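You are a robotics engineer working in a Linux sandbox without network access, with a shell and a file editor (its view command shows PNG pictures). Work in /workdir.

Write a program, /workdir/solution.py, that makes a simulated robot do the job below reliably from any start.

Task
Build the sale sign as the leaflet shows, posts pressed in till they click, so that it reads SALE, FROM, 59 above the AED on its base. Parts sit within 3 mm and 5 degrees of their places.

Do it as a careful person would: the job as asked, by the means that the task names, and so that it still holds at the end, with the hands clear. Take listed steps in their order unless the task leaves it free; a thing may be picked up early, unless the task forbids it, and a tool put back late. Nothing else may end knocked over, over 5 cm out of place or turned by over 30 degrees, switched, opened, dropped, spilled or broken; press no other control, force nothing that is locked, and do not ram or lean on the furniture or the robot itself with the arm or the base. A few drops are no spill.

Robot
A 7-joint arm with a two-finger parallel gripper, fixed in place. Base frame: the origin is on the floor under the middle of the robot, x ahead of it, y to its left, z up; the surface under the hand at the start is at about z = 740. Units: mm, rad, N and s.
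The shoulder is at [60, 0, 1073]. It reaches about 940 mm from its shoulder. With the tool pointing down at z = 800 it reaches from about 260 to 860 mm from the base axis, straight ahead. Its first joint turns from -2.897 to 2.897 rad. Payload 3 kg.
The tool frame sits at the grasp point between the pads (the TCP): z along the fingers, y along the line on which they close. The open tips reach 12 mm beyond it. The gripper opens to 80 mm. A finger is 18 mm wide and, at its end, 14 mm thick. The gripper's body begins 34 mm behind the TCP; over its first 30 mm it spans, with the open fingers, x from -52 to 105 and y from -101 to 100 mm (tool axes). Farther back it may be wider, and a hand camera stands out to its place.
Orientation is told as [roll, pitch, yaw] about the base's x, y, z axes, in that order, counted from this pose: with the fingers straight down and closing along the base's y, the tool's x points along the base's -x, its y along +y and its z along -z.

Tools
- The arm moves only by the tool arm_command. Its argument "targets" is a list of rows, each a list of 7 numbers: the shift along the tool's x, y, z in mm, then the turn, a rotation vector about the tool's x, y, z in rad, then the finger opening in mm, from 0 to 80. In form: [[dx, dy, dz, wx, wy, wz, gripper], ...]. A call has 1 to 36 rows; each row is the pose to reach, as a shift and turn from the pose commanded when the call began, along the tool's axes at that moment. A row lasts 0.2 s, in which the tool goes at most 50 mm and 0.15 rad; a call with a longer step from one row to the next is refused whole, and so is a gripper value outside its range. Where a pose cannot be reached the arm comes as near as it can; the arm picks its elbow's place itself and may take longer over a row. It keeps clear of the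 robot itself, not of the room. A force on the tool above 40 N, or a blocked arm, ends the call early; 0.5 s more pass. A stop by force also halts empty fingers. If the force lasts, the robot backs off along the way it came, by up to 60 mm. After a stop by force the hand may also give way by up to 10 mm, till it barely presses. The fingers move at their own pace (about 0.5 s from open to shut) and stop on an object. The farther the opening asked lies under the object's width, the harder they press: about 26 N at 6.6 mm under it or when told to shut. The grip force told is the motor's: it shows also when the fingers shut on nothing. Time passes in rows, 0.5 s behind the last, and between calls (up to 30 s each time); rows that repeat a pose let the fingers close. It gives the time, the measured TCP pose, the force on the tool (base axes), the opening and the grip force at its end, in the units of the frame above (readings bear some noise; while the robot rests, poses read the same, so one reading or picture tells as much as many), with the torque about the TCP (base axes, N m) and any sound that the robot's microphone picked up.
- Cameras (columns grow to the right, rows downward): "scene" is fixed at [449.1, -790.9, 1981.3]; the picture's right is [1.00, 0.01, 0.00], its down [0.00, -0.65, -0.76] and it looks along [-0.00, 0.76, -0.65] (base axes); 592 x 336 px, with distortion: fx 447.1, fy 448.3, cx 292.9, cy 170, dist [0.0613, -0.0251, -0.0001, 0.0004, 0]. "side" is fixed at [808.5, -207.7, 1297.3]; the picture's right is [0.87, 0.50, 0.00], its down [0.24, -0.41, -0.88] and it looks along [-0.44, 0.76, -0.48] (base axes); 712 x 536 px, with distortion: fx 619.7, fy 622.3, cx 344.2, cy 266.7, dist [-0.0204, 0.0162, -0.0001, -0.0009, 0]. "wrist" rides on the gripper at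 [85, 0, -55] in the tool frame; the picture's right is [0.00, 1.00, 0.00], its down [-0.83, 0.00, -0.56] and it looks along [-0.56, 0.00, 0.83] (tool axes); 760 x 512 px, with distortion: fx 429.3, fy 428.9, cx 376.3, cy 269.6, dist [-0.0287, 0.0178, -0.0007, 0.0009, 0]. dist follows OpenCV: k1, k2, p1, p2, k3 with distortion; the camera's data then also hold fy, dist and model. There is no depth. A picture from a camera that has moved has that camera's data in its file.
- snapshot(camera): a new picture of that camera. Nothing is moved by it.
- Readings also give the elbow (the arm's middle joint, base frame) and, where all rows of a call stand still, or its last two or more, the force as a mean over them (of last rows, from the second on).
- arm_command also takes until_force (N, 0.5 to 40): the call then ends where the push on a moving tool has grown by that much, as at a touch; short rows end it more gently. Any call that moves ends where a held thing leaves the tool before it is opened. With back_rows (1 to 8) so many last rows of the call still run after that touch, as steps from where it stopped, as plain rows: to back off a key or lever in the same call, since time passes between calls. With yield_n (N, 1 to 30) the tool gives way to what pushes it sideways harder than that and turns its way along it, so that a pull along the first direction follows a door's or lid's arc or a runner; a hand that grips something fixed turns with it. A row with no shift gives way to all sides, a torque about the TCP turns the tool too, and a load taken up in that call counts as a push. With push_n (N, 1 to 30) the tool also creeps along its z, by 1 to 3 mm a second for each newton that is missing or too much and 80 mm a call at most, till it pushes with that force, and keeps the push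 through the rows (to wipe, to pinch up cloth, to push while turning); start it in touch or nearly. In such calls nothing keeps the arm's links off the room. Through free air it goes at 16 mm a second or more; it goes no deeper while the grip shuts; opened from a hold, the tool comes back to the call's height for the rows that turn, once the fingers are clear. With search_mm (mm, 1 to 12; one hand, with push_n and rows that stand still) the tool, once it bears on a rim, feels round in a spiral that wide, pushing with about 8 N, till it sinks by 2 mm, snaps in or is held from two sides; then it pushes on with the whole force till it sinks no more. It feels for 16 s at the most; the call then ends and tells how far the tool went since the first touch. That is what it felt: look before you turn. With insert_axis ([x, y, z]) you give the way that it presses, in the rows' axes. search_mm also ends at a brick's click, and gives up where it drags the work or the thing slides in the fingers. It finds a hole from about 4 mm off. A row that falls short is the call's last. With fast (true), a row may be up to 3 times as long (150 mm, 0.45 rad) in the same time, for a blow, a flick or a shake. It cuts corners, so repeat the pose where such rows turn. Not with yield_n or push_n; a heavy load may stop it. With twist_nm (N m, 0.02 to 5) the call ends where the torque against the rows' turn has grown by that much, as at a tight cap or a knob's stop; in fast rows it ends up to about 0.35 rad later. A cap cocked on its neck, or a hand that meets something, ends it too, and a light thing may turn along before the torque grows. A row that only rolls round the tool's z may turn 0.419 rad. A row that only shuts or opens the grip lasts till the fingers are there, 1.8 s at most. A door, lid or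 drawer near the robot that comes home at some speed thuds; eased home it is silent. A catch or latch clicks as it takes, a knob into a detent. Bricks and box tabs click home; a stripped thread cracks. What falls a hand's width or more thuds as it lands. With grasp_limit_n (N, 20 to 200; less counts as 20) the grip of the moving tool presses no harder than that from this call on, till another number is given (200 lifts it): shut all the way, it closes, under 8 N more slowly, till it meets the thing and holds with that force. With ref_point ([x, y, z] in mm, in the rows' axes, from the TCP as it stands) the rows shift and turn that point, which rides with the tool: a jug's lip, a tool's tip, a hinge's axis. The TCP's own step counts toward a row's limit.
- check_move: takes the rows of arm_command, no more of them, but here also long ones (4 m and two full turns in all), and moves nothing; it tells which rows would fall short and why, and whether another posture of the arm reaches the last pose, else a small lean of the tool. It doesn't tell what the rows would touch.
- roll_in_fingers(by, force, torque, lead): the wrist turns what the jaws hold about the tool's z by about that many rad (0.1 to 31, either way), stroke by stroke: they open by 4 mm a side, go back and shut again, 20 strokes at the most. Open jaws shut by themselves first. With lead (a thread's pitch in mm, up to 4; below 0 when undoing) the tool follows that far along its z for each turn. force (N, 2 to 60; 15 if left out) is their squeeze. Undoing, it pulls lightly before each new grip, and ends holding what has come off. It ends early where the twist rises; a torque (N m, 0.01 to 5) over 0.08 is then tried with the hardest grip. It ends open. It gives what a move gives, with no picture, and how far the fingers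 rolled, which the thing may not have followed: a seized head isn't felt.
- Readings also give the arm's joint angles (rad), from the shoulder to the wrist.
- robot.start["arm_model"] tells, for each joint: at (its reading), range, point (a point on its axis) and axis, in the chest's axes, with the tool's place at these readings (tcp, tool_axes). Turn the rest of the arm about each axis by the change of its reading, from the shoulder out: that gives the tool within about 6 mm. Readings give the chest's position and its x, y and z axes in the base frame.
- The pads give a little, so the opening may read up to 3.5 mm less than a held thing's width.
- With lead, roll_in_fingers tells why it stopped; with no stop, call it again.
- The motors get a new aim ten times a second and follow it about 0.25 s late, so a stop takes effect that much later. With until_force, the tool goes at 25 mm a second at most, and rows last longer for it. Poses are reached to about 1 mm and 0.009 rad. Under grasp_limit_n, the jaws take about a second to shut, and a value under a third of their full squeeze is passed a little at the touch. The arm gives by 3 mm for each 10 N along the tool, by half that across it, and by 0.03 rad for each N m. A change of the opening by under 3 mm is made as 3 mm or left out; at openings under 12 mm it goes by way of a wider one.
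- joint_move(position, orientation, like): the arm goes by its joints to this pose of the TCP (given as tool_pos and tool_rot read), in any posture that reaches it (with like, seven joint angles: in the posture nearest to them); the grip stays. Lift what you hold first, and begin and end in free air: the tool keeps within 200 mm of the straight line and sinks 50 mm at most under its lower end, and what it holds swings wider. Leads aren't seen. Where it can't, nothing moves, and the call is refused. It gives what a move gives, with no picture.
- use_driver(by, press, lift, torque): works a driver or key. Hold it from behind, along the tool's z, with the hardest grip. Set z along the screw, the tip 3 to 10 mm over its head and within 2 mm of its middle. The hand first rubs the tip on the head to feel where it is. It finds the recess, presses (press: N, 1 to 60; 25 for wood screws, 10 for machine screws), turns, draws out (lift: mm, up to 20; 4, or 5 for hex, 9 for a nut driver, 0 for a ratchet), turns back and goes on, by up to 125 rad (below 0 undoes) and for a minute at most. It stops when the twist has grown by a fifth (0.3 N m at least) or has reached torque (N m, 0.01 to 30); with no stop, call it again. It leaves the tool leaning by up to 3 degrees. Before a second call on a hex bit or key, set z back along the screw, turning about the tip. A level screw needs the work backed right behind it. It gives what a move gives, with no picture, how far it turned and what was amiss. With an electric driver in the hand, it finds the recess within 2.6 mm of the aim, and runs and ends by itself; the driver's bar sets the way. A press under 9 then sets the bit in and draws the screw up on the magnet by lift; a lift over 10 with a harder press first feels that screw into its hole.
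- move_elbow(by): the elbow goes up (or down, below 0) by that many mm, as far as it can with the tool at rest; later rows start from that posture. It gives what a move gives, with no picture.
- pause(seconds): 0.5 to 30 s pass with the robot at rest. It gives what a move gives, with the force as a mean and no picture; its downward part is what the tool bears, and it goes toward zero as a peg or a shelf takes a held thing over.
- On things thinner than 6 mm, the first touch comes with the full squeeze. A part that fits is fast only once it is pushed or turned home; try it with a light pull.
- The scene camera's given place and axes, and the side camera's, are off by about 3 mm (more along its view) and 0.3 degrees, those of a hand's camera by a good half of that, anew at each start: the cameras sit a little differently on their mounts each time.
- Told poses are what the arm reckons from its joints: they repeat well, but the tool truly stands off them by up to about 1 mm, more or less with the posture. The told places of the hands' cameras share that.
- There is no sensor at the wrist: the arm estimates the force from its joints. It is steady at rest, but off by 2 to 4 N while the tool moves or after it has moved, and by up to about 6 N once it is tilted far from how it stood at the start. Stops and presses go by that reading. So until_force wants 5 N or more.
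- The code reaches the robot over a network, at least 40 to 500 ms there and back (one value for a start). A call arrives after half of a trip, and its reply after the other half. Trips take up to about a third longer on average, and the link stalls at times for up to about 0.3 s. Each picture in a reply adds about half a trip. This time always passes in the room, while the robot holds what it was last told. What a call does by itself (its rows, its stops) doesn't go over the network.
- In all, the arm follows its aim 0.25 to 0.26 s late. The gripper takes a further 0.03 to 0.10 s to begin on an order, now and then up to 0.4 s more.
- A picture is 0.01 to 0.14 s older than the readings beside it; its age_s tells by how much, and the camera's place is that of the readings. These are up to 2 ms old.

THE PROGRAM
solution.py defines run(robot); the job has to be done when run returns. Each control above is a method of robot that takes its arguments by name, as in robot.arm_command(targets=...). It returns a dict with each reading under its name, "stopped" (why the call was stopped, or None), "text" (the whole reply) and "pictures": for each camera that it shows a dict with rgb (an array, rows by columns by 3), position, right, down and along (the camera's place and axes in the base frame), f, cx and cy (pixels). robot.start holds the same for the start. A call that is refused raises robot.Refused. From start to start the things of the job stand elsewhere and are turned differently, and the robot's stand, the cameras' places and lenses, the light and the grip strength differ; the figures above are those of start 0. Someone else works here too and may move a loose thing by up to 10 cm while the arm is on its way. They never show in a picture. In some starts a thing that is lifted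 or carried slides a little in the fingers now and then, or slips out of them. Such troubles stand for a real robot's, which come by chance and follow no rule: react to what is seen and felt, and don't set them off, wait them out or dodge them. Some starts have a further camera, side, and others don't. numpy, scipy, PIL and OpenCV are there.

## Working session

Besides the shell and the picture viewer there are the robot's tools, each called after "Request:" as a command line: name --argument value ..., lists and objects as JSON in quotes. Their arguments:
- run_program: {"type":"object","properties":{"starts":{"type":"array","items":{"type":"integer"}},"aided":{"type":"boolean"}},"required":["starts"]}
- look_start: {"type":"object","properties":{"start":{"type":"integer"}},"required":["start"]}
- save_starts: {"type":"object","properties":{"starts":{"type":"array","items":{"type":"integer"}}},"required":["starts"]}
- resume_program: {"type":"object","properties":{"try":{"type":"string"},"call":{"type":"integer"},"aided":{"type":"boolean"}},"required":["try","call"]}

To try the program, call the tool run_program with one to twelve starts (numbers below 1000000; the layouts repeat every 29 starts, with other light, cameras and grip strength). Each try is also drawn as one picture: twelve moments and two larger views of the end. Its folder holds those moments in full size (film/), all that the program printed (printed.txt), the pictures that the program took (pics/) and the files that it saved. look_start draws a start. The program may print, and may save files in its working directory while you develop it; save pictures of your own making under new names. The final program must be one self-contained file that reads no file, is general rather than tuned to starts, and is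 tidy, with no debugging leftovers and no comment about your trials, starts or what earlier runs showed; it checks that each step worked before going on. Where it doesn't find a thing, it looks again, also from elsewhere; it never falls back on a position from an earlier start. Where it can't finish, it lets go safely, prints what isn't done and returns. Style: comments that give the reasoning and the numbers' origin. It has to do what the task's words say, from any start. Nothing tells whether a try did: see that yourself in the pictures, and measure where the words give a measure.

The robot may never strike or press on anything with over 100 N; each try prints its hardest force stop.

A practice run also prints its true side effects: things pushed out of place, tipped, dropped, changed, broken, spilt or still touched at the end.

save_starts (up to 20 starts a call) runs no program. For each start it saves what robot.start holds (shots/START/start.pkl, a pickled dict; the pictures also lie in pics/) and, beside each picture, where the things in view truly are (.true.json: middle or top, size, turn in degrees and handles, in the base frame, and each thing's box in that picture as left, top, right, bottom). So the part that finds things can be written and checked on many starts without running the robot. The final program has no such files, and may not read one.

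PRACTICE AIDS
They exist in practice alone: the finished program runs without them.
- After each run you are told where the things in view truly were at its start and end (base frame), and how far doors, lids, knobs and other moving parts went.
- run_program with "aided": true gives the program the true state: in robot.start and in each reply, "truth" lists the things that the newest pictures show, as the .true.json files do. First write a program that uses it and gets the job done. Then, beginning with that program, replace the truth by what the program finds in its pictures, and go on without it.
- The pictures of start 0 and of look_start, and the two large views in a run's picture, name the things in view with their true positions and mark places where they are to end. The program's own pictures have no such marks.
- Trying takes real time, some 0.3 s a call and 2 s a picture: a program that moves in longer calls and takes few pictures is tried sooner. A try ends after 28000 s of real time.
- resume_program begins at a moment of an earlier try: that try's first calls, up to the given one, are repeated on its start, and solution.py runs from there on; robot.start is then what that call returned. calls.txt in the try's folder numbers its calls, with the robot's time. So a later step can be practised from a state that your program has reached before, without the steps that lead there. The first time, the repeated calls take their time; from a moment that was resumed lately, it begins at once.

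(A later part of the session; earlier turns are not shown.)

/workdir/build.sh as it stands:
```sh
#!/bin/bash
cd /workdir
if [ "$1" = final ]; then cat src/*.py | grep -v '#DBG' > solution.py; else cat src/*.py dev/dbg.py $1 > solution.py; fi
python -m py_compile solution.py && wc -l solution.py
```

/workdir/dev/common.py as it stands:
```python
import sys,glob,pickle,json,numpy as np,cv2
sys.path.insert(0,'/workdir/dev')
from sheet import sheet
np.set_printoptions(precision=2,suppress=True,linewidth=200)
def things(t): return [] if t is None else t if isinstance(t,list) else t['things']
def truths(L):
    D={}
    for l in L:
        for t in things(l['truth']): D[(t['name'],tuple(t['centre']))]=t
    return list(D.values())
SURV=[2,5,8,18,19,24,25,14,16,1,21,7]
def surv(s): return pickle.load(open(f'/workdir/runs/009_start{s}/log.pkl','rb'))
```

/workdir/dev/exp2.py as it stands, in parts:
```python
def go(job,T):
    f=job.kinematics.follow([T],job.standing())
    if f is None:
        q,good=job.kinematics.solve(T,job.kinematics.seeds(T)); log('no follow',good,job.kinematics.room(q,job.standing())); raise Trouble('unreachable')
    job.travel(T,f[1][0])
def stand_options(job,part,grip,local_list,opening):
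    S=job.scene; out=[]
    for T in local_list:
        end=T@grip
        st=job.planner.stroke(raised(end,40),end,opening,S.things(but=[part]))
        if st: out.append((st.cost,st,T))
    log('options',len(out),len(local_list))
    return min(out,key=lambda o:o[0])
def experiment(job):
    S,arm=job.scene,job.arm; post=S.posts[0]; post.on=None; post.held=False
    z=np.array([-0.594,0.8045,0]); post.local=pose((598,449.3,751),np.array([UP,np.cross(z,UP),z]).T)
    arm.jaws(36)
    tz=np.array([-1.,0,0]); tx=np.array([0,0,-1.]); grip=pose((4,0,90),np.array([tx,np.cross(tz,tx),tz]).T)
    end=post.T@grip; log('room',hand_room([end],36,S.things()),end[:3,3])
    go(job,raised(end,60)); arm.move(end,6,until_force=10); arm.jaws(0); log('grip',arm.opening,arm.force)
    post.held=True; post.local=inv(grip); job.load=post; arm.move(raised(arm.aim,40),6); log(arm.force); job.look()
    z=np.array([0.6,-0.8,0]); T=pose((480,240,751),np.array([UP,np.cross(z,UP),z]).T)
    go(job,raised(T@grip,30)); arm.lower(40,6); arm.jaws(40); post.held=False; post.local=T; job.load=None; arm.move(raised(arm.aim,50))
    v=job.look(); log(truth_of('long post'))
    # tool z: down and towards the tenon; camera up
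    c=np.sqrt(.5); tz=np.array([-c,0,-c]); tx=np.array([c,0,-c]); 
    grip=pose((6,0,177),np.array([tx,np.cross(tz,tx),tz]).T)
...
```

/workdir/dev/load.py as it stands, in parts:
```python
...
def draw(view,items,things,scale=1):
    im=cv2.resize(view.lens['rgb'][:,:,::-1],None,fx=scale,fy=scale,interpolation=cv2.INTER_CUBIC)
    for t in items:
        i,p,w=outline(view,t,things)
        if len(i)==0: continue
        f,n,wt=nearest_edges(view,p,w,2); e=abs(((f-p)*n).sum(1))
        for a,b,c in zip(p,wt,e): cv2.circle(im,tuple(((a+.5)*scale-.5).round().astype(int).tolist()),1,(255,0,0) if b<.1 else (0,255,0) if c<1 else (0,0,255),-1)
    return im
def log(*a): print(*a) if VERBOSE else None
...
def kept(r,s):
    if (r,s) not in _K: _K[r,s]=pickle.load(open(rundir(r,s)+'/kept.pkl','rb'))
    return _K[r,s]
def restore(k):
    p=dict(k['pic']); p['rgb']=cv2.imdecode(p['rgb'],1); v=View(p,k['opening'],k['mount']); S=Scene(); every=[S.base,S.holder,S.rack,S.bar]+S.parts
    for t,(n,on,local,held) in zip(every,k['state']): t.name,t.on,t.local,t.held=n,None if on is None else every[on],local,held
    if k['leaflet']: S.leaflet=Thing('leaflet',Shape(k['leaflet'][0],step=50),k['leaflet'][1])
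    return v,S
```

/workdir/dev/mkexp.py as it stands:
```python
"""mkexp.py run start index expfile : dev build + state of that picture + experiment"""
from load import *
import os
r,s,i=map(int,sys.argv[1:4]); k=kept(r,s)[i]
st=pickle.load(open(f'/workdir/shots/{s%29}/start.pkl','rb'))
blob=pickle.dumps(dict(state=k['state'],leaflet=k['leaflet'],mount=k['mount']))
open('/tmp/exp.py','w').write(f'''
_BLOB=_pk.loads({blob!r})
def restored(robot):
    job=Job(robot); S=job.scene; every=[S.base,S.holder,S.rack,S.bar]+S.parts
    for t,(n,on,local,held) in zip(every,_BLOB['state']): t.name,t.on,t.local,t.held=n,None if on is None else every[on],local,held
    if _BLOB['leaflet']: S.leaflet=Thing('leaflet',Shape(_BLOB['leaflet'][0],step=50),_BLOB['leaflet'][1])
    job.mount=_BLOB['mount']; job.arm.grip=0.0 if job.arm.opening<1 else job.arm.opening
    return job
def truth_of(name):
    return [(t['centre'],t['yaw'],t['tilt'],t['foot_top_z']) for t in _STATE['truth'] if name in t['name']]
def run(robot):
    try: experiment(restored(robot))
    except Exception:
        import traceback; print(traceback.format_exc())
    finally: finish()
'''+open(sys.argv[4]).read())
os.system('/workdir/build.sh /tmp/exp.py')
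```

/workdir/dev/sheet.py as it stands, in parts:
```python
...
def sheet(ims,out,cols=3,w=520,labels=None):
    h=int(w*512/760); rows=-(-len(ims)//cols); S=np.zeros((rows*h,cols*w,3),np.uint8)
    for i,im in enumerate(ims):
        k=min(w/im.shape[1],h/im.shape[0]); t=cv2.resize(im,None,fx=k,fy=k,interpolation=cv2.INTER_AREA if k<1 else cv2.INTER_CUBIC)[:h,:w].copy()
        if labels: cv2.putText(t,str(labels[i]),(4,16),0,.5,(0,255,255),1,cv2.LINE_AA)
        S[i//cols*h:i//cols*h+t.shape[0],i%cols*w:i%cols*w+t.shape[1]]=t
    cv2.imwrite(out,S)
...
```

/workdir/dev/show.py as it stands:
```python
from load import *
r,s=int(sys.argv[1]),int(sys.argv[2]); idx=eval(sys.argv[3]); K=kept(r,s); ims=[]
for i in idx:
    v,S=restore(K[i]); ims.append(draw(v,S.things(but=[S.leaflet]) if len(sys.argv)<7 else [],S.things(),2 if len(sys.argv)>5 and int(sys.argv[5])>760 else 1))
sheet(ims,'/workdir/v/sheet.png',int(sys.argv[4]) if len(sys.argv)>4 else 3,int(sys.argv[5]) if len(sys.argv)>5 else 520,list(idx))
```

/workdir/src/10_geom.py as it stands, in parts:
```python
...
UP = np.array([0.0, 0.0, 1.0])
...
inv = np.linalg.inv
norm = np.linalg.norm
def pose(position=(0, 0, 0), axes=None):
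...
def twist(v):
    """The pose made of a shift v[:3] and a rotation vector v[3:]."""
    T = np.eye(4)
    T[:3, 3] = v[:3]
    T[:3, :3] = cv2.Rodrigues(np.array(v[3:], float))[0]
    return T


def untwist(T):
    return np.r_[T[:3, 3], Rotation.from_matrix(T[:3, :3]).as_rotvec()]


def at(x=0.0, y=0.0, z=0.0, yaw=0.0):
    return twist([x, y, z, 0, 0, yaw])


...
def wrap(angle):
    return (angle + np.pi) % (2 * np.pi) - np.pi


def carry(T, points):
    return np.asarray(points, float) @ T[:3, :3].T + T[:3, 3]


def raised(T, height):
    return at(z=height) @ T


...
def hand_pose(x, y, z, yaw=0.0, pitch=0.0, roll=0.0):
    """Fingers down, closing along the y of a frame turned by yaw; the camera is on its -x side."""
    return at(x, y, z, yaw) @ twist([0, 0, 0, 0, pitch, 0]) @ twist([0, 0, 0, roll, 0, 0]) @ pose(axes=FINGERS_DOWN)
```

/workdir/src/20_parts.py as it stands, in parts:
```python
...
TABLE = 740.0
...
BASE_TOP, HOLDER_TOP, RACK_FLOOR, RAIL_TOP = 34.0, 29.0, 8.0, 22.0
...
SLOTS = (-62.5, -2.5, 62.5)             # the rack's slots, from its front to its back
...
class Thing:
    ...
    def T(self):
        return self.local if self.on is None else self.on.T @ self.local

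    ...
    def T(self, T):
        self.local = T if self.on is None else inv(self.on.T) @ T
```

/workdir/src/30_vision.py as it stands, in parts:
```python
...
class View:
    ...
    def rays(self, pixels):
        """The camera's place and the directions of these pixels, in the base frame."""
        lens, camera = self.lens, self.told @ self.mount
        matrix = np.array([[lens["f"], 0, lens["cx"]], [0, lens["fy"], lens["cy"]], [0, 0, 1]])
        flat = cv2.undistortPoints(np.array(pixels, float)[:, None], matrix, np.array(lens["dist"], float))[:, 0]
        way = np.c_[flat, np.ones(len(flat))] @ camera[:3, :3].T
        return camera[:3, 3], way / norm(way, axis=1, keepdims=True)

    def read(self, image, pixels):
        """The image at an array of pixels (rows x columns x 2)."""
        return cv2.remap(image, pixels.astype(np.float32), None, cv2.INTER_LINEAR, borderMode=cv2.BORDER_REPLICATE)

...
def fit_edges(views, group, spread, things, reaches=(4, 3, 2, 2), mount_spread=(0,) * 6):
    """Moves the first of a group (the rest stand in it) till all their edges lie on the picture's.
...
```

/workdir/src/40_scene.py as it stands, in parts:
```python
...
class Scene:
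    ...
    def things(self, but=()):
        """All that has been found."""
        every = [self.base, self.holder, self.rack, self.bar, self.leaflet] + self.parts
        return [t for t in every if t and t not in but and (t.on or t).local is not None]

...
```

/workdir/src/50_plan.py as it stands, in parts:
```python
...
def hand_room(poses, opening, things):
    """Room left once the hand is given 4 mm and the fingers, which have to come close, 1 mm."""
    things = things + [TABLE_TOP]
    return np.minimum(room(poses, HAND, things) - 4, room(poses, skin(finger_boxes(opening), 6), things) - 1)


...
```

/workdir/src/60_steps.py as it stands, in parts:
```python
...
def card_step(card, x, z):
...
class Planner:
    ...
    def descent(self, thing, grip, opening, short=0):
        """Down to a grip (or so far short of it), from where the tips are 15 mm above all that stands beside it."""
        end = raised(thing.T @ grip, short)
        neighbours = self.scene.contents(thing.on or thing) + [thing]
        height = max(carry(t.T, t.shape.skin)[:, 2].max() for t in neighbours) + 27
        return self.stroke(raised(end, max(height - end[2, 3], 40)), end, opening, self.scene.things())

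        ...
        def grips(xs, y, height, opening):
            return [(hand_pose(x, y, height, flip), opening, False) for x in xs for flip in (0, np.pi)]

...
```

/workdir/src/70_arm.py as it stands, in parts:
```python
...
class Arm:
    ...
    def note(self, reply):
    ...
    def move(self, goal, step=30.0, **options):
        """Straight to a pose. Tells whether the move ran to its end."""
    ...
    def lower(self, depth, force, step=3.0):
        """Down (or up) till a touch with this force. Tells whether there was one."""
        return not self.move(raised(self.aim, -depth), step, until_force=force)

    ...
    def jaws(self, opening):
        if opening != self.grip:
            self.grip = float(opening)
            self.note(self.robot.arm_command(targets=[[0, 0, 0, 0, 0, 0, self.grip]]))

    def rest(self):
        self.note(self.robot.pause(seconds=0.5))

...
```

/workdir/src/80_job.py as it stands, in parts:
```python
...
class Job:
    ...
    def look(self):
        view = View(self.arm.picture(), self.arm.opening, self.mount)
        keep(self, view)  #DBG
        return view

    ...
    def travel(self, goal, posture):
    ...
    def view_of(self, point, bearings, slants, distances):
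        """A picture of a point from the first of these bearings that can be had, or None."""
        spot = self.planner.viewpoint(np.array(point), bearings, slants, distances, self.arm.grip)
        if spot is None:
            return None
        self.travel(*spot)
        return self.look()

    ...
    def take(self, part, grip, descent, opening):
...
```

```bash
cd /workdir/dev && cat ../runs/016_start14/log.txt | cut -c1-260; python show.py 16 14 "range(len(kept(16,14)))" 4 400
```

```text
  107 #-1   !! (taken)
  108 #-1 room [2.00] [544.5 521.7 755.0]
  108 #-1 way 2 (1068 815) [0.76 0.83 0.07 1.50 -0.07 0.81 -1.34]
  118 #-1 grip 15.90 [-1.10 0.70 1.50]
  121 #-1 [-0.20 -1.00 -0.80]
  121 #0 way 2 (796 985) [0.30 0.43 0.04 2.36 -0.05 0.35 1.30]
  142 #1 (((536.00 166.00 751.00) -53.00 90 (740.00 762.00)) ((744.00 277.00 862.00) -24.00 0 (751.00 974.00)))
  142 #1 room [1.15] [586.2 98.4 757.0]
  142 #1 way 2 (806 817) [-0.01 0.63 0.01 1.88 0.63 1.24 0.52]
  146 #2 fit (0.89 374) [479.5 241.6 752.4]
  151 #3 grip 15.90 [0.10 0.50 2.60]
  154 #4 (((536.00 166.00 810.00) -53.00 90 (799.00 822.00)) ((744.00 277.00 862.00) -24.00 0 (751.00 974.00))) [-0.30 1.40 0.70]
  154 #4 held (0.75 0.76) [0.52 1.54 1.34]
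  154 #4 held 0.75 [-0.16 -0.35 0.08 25.8 -0.48 19.6]
  154 #4 options 48 48
  154 #4 way 2 (819 975) [0.16 0.49 0.00 1.64 0.29 1.74 -2.78]
  163 #5 (((558.00 150.00 892.00) 165.00 0 (781.00 1004.00)) ((744.00 277.00 862.00) -24.00 0 (751.00 974.00)))
  163 #5 held (0.74 0.75) [0.21 1.69 4.69]
  163 #5 held 0.74 [-0.10 0.24 0.05 -18.8 -2.18 -17.2]
  170 #6 touch True [-0.60 -0.60 0.70] [-0.28 -0.00 -0.39 -2.23 2.50 -1.12]
  172 #7 (((561.00 157.00 852.00) 164.00 4 (740.00 963.00)) ((744.00 277.00 862.00) -24.00 0 (751.00 974.00)))
  175 #8 (((581.00 255.00 767.00) 65.00 80 (737.00 798.00)) ((743.00 279.00 862.00) -26.00 0 (751.00 974.00)))
  177 #8 way 2 (1004 881) [1.67 0.85 -0.72 1.53 0.62 1.01 1.79]
  186 #9 check card rack 0.82 [-0.21 1.21 -0.43]
  186 #9 part 0.95 81 [-0.94 0.12 0.20 -0.02 -0.01 2.96]
  191 #10 grasp off [-0.63 0.72 -0.10 -13.1 1.86 1.21] 2.80
  194 #11 way 2 (927 925) [0.65 0.68 0.04 1.70 0.64 0.88 1.13]
  208 #11 way 2 (851 988) [0.78 0.65 -0.04 1.29 0.10 1.49 0.22]
  212 #12 (((556.00 525.00 749.00) -62.00 99 (740.00 758.00)))
  212 #12 way 2 (988 988) [0.82 0.60 0.01 1.38 -0.19 1.39 -0.62]
  216 #13 (((556.00 525.00 749.00) -62.00 99 (740.00 758.00)))
```

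View /workdir/v/sheet.png

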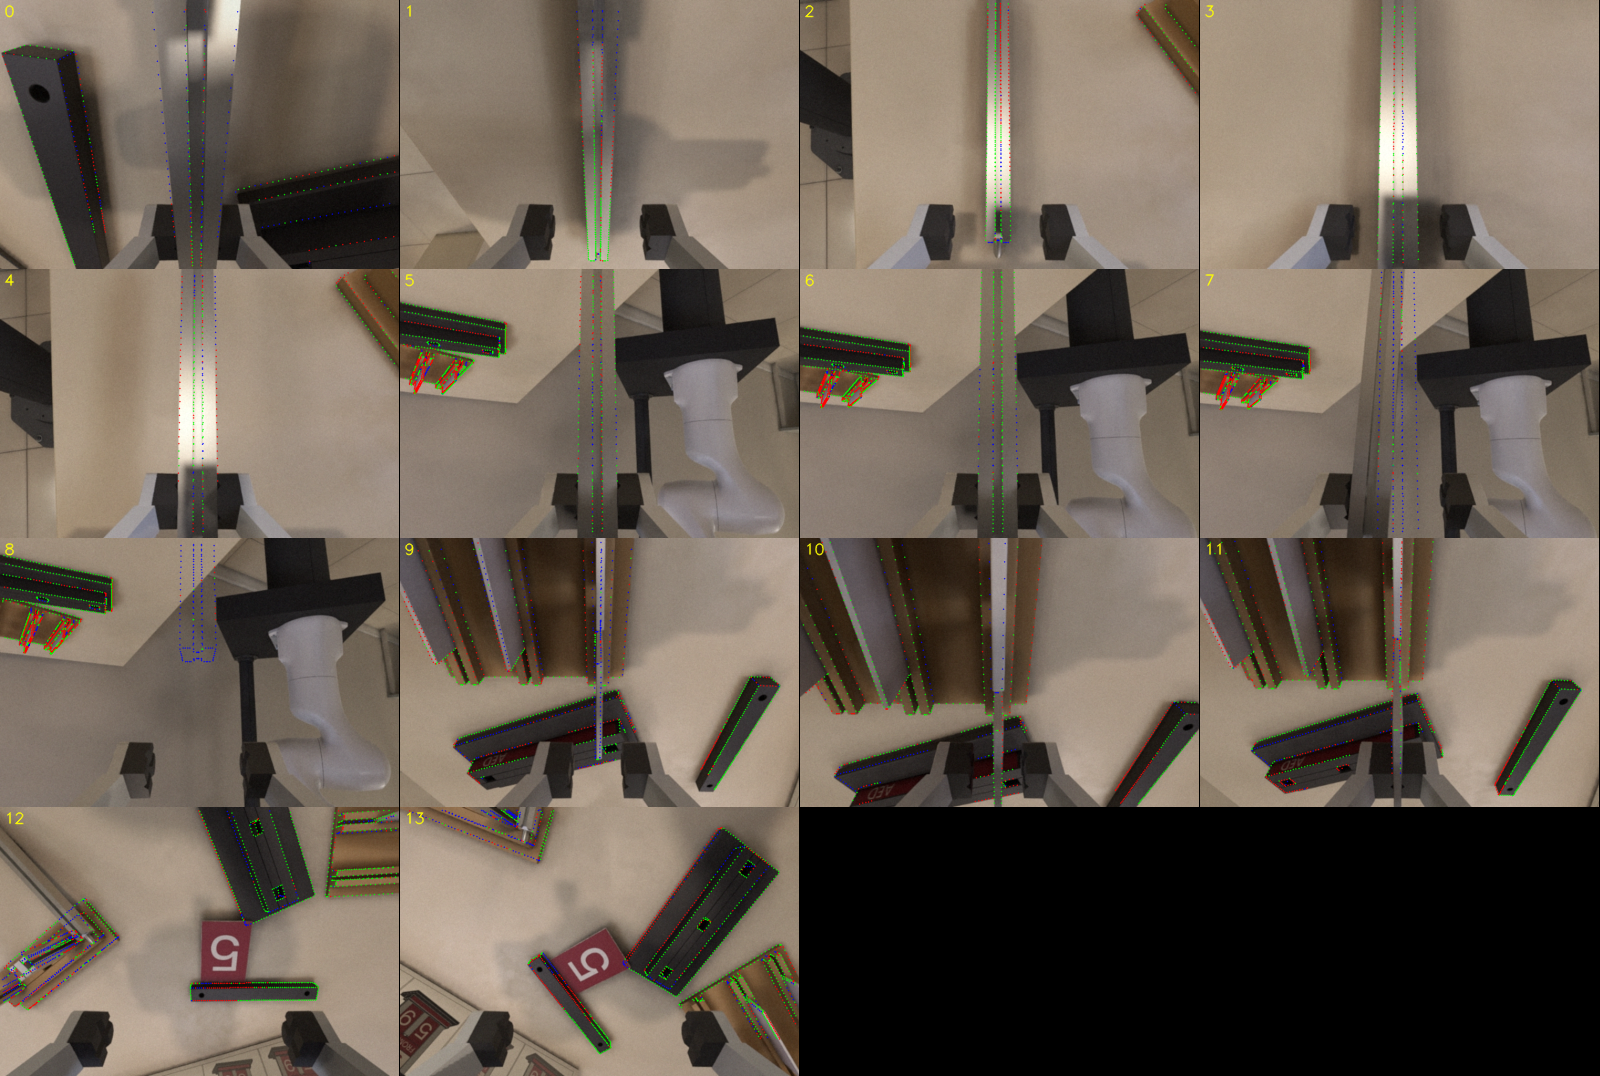

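```bash
cd /workdir/dev && cat > t_ly.py <<'E'
from load import *
K=kept(16,14); views=[restore(K[i])[0] for i in (12,13)]; S=restore(K[13])[1]
eye,w=views[0].rays([(384,217),(479,218),(469,345),(380,342)]); P=eye+w*((np.array([742,742,757,757])[:,None]-eye[2])/w[:,2:]); print(P)
card=next(c for c in S.numbers if c.name=='5')
z=(P[2]+P[3]-P[0]-P[1]); z/=norm(z); y=-UP+z*z[2]; y/=norm(y)
card.local=pose((P[0]+P[1])/2,np.array([np.cross(y,z),y,z]).T)
print(fit_edges(views,[card],(3,3,3,.05,.05,.05),[card],(8,6,4,3,2,2)),repr(card.T.round(4).tolist()),carry(card.T,[0,0,50]))
sheet([draw(v,[card],[card],2)[300:800,500:1200] for v in views[:2]],'/workdir/v/sheet.png',2,600,[0,1])
E
python t_ly.py; tail -1 ../runs/016_start14/calls.txt
```

```text
[[530.57 472.89 742.  ]
 [496.57 536.94 742.  ]
 [586.38 581.03 757.  ]
 [618.02 517.14 757.  ]]
(0.740972755824957, 333) [[0.4545, 0.1787, 0.8727, 511.9779], [-0.8893, 0.0358, 0.4558, 502.6477], [0.0502, -0.9832, 0.1752, 747.7095], [0.0, 0.0, 0.0, 1.0]] [555.61 525.44 756.47]
112 216.4 s snapshot
```

View /workdir/v/sheet.png

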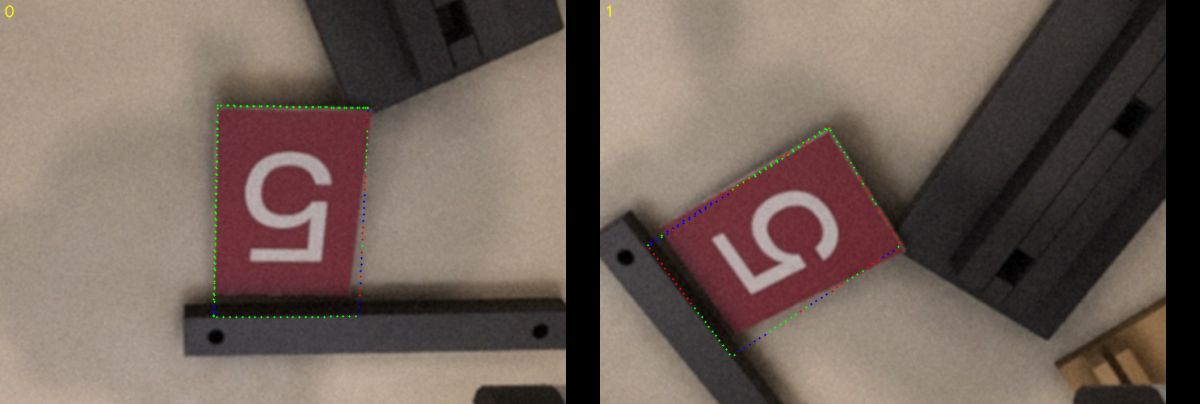

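```bash
cd /workdir/dev && sed -i 's/\[742,742,757,757\]/[757,757,742,742]/' t_ly.py && python t_ly.py | tail -1 | tee /tmp/o.txt && python - <<'E'
import re
o=open('/tmp/o.txt').read(); M=o[o.index('[['):o.index(']]')+2]
s=open('exp2.py').read(); s=s[:s.index('def experiment')]
s+=f'''def experiment(job):
    S,arm=job.scene,job.arm; card=next(c for c in S.numbers if c.name=='5'); card.on=None; card.held=False
    card.local=pose(np.array({M})[:3,3],np.array({M})[:3,:3])
    S.posts[0].local=None; S.posts[0].on=None
    arm.jaws(80)
'''+'''
    def edge_grip(z,depth):
        tz=np.array([0,1.,0]); tx=np.array([0,0,1.]); return pose((0,-depth,z),np.array([tx,np.cross(tz,tx),tz]).T)
    grip=edge_grip(70,9.5); end=card.T@grip; log('room',hand_room([end],80,S.things(but=[card])),end[:3,3])
    go(job,raised(end,50)); v=job.look(); b=card.T
    log('fit',fit_edges([v],[card],(2,0.3,2,.005,.03,.005),S.things(),(6,4,3,2)),untwist(inv(b)@card.T))
    arm.move(card.T@grip,4,until_force=6); v=job.look(); arm.grip=0.0
    arm.note(arm.robot.arm_command(targets=[[0,0,0,0,0,0,0]],grasp_limit_n=20)); arm.rest(); log('grip',arm.opening,arm.force)
    card.held=True; card.local=inv(v.hand)@card.local; job.load=card; job.look()
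    arm.move(raised(arm.aim,60),6); v=job.look(); log(truth_of('five'),arm.force,arm.opening)
    # lay it flat on the table, and take it again
    T=at(440,300,TABLE+1.5,0.3)@twist([0,0,0,-np.pi/2,0,0]); log(T[:3,:3])
    go(job,raised(T@inv(card.T),30)); arm.move(raised(T@inv(card.T),4),5,until_force=6); arm.jaws(80); card.held=False; card.local=T; job.load=None
    arm.move(raised(arm.aim,50)); v=job.look(); log(truth_of('five'))
    b=card.T; log('fit',fit_edges([v],[card],(2,0,2,0,.03,0),S.things(),(10,6,4,3,2)),untwist(inv(b)@card.T))
    grip=edge_grip(75,12); arm.move(raised(card.T@grip,3),5); log('touch',arm.lower(10,5,1),arm.T[:3,3],arm.force); arm.move(raised(arm.aim,0.8)); log(arm.T[:3,3],arm.force); v=job.look()
    arm.note(arm.robot.arm_command(targets=[[0,0,0,0,0,0,0]],grasp_limit_n=200)); arm.grip=0.0; arm.rest(); log('grip',arm.opening,arm.force)
    card.held=True; card.local=inv(v.hand)@card.local; job.load=card; job.look()
    arm.move(raised(arm.aim,60),6); v=job.look(); log(truth_of('five'),arm.force,arm.opening)
    opts=[S.rack.T@at(x,y,RACK_FLOOR,yaw) for x,y in ((-105,SLOTS[0]),(-105,SLOTS[1]),(90,SLOTS[2]),(100,SLOTS[2])) for yaw in (0,np.pi)]
    try: _,st,T=stand_options(job,card,inv(card.T),opts,80)
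    except ValueError:
        T=at(480,300,TABLE+30,-0.9); go(job,T@inv(card.T)); job.look(); log(truth_of('five'),arm.opening); return
    job.travel(st.top,st.posture); v=job.look(); log(truth_of('five'),T[:3,3])
    log('touch',arm.lower(50,6,3),arm.force,untwist(inv(T)@arm.T@card.T)*(1,1,1,1e3,1e3,1e3)); job.look()
    arm.jaws(80); card.held=False; card.local=T; job.load=None; arm.move(raised(arm.aim,70),10); job.look(); log(truth_of('five'))
'''
open('exp3.py','w').write(s)
E
python mkexp.py 16 14 13 exp3.py
```

```text
(0.879327748891917, 360) [[0.4668, -0.0938, 0.8794, 510.6163], [-0.8835, -0.0941, 0.4589, 502.2096], [0.0397, -0.9911, -0.1268, 755.0343], [0.0, 0.0, 0.0, 1.0]] [554.58 525.16 748.7 ]
1580 solution.py
```

Request:
resume_program --try "016_start14" --call 112 --aided true

```text
start 14: the program ran to its end; ended at 242 s after 12 calls; force stops 0; side effects: none; picture: runs/017_start14/film.png
truly, at the start (base frame, mm): sign base middle [400.0, 472.0, 757.0], turned -127.0 degrees; number nine card middle [285.0, 775.0, 798.0], turned -58.0 degrees; number five card middle [375.0, 630.0, 798.0], turned -58.0 degrees; red word strip middle [229.0, 628.0, 768.0], turned -58.0 degrees; white word strip middle [280.0, 660.0, 773.0], turned -58.0 degrees; black top bar middle [590.0, 597.0, 748.0], turned 119.0 degrees; long post middle [689.0, 302.0, 862.0], turned -24.0 degrees; short post middle [634.0, 326.0, 809.0], turned -24.0 degrees; long post middle [744.0, 277.0, 862.0], turned -24.0 degrees; post holder middle [689.0, 302.0, 754.0], turned -24.0 degrees
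truly, at the end (base frame, mm): sign base middle [400.0, 472.0, 757.0], turned -127.0 degrees; number nine card middle [285.0, 775.0, 798.0], turned -58.0 degrees; number five card middle [535.0, 458.0, 742.0], turned -127.0 degrees; red word strip middle [229.0, 628.0, 768.0], turned -58.0 degrees; white word strip middle [280.0, 660.0, 773.0], turned -58.0 degrees; black top bar middle [591.0, 598.0, 748.0], turned 120.0 degrees; long post middle [539.0, 163.0, 751.0], turned 128.0 degrees; short post middle [634.0, 326.0, 809.0], turned -24.0 degrees; long post middle [744.0, 277.0, 862.0], turned -24.0 degrees; post holder middle [689.0, 302.0, 754.0], turned -24.0 degrees; number three card middle [330.0, 703.0, 798.0], turned -58.0 degrees; sale sign leaflet middle [815.0, 664.0, 873.0], turned -42.0 degrees; card rack middle [277.0, 670.0, 751.0], turned -58.0 degrees
Traceback (most recent call last):
  File "solution.py", line 1533, in run
    try: experiment(restored(robot))
         ~~~~~~~~~~^^^^^^^^^^^^^^^^^
  File "solution.py", line 1567, in experiment
    go(job,raised(T@inv(card.T),30)); arm.move(raised(T@inv(card.T),4),5,until_force=6); arm.jaws(80); card.held=False; card.local=T; job.load=None
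    ~~^^^^^^^^^^^^^^^^^^^^^^^^^^^^^^
  File "solution.py", line 1541, in go
    job.travel(T,f[1][0])
    ~~~~~~~~~~^^^^^^^^^^^
  File "solution.py", line 1117, in travel
    self.went(arm.jump(at(*sink) @ goal if np.allclose(q, way[-1]) else forward(q)[0], q))
    ~~~~~~~~~^^^^^^^^^^^^^^^^^^^^^^^^^^^^^^^^^^^^^^^^^^^^^^^^^^^^^^^^^^^^^^^^^^^^^^^^^^^^^
  File "solution.py", line 1099, in went
    raise Trouble(f"the {part.name} slipped out of the fingers")
<run_path>.Trouble: the 5 slipped out of the fingers
```

```bash
cd /workdir/dev && cat ../runs/017_start14/log.txt | cut -c1-260; python show.py 17 14 "range(len(kept(17,14)))" 4 400
```

```text
  216 #-1   !! (taken)
  217 #-1 room [-0.64] [573.1 535.2 755.6]
  217 #-1 way 2 (987 806) [0.85 1.04 -0.07 1.10 0.07 1.13 -2.85]
  223 #0 fit (0.12 88) [1.08 -0.06 -1.56 0.00 -0.01 -0.00]
  235 #1 grip 34.80 [0.90 -0.50 11.0]
  238 #3 (((541.00 515.00 778.00) -82.00 91 (742.00 814.00))) [0.70 0.40 0.70] 2.80
  238 #3 [0.96 -0.00 -0.30 0.30 0.00 0.96 0.00 -1.00 0.00]
  238 #3 way 2 (816 831) [1.12 0.48 -0.28 2.32 0.34 0.38 1.83]
  242 #3   !! (stopped: the held thing left the tool; the commanded pose is now the measured one)
```

View /workdir/v/sheet.png

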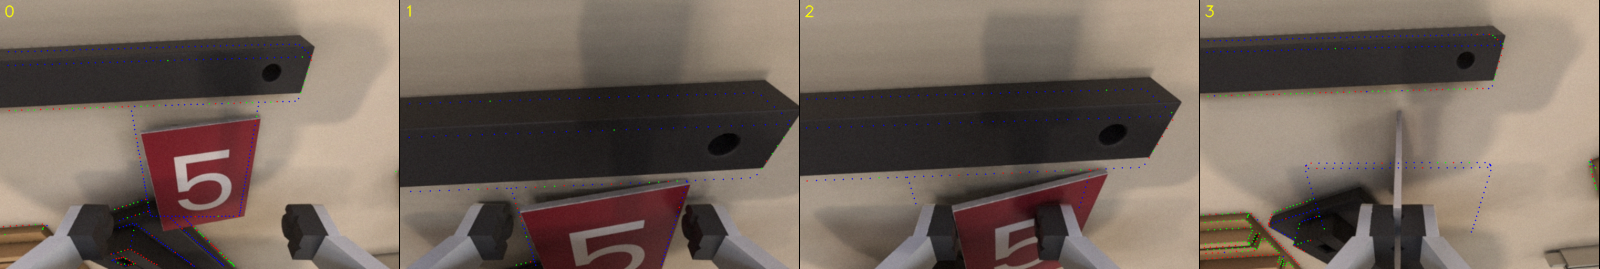

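```bash
cd /workdir/dev && python - <<'E'
s=open('exp3.py').read(); 
a=s.index('def experiment'); b=s.index("    grip=edge_grip(75,12)")
s=s[:a]+'''def edge_grip(z,depth,T):
    up=np.sign(T[2,1]); tz=np.array([0,-up,0]); tx=np.array([0,0,1.]); return pose((0,up*depth,z),np.array([tx,np.cross(tz,tx),tz]).T)
def experiment(job):
    S,arm=job.scene,job.arm; card=next(c for c in S.numbers if c.name=='5'); S.posts[0].on=None; S.posts[0].held=False
    z=np.array([-0.594,0.8045,0]); S.posts[0].local=pose((598,449.3,751),np.array([UP,np.cross(z,UP),z]).T)
    step=card_step(card,-41,0); grip=step.grips[0][1]; d=job.planner.descent(card,grip,22); job.take(card,grip,d,22)
    go(job,hand_pose(500,250,TABLE+110,-0.9,roll=0.3)); arm.jaws(80); card.held=False; card.local=None; job.load=None
    arm.move(raised(arm.aim,60)); arm.rest()
    v=job.view_of([500,250,TABLE],[0.5],(0.3,),(330,)); (c,yaw,tilt,_),=truth_of('five'); log(truth_of('five'))
    best=[]
    for sgn in (1,-1):
        card.local=at(c[0],c[1],TABLE+1.5,np.radians(yaw))@twist([0,0,0,sgn*np.pi/2,0,0])@at(z=-50)
        log('fit',fit_edges([v],[card],(2,0,2,0,.03,0),S.things(),(6,4,3,2)),card.T[:3,3]); best.append(card.T)
    T=card.local=min(best,key=lambda T:abs(wrap(np.arctan2(T[1,2],T[0,2])-0.5-np.pi)))
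    grip=edge_grip(75,12,T); go(job,raised(T@grip,50)); v=job.look()
    b=card.T; log('fit',fit_edges([v],[card],(2,0,2,0,.03,0),S.things(),(10,6,4,3,2)),untwist(inv(b)@card.T))
'''+s[b:].replace("grip=edge_grip(75,12); ","")
open('exp3.py','w').write(s)
E
python mkexp.py 13 14 16 exp3.py
```

```text
1576 solution.py
```

Request:
resume_program --try "013_start14" --call 57 --aided true

```text
start 14: the program ran to its end; ended at 182 s after 43 calls; force stops 0; side effects: none; picture: runs/018_start14/film.png
truly, at the start (base frame, mm): sign base middle [400.0, 472.0, 757.0], turned -127.0 degrees; number nine card middle [285.0, 775.0, 798.0], turned -58.0 degrees; number five card middle [375.0, 630.0, 798.0], turned -58.0 degrees; red word strip middle [229.0, 628.0, 768.0], turned -58.0 degrees; white word strip middle [280.0, 660.0, 773.0], turned -58.0 degrees; black top bar middle [590.0, 597.0, 748.0], turned 119.0 degrees; long post middle [689.0, 302.0, 862.0], turned -24.0 degrees; short post middle [634.0, 326.0, 809.0], turned -24.0 degrees; long post middle [744.0, 277.0, 862.0], turned -24.0 degrees; post holder middle [689.0, 302.0, 754.0], turned -24.0 degrees
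truly, at the end (base frame, mm): sign base middle [400.0, 472.0, 757.0], turned -127.0 degrees; number nine card middle [286.0, 775.0, 798.0], turned -58.0 degrees; number five card middle [150.0, 716.0, 804.0], turned 122.0 degrees; red word strip middle [229.0, 628.0, 768.0], turned -58.0 degrees; white word strip middle [280.0, 660.0, 773.0], turned -58.0 degrees; black top bar middle [590.0, 597.0, 748.0], turned 119.0 degrees; long post middle [541.0, 523.0, 751.0], turned 111.0 degrees; short post middle [634.0, 326.0, 809.0], turned -24.0 degrees; long post middle [744.0, 277.0, 862.0], turned -24.0 degrees; number three card middle [330.0, 703.0, 798.0], turned -58.0 degrees; card rack middle [277.0, 670.0, 751.0], turned -58.0 degrees
```

```bash
cd /workdir/dev && cat ../runs/018_start14/log.txt | cut -c1-260; python show.py 18 14 "range(3,len(kept(18,14)))" 4 400
```

```text
  107 #-1   !! (taken)
  108 #-1 way 2 (1068 881) [1.67 0.85 -0.72 1.53 0.62 1.01 1.79]
  114 #0 check card rack 0.86 [-0.38 1.36 -0.44]
  114 #0 part 0.95 142 [-0.76 -0.57 0.07 -5.09 0.01 2.68]
  118 #1 grasp off [-0.15 0.86 0.01 -3.51 -1.71 2.47] 2.80
  121 #2 way 2 (926 900) [0.48 0.25 0.08 2.55 0.32 0.05 1.14]
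  134 #2 way 2 (909 988) [0.52 0.14 -0.00 2.08 0.01 1.23 0.01]
  140 #3 (((493.00 251.00 742.00) -54.00 90 (740.00 743.00)))
  140 #3 fit (0.88 143) [532.2 280.4 741.5]
  140 #3 fit (0.88 143) [451.5 221.4 741.5]
  140 #3 way 2 (988 804) [0.56 0.33 -0.04 2.47 0.03 0.34 -0.13]
  144 #4 fit (0.81 143) [-0.46 0.00 0.04 0.00 -0.00 0.00]
  150 #4 touch True [472.3 236.5 752.4] [-0.10 -0.60 3.30]
  151 #4 [471.7 236.1 753.2] [0.00 -0.30 0.90]
  154 #5 grip 68.80 [0.00 -0.40 0.90]
  158 #7 (((492.00 251.00 802.00) -54.00 90 (800.00 803.00))) [0.80 -0.20 1.90] 68.80
  158 #7 options 1 8
  158 #7 way 2 (812 1038) [1.68 0.87 -0.02 1.68 -1.95 1.32 -0.53]
  173 #8 (((169.00 727.00 838.00) 122.00 0 (787.00 888.00))) [168.4 727.4 748.0]
  177 #8 touch True [1.80 4.60 6.10] [0.78 -0.26 14.3 -0.78 -0.92 1.29]
  181 #10 (((150.00 716.00 804.00) 122.00 26 (758.00 850.00)))
```

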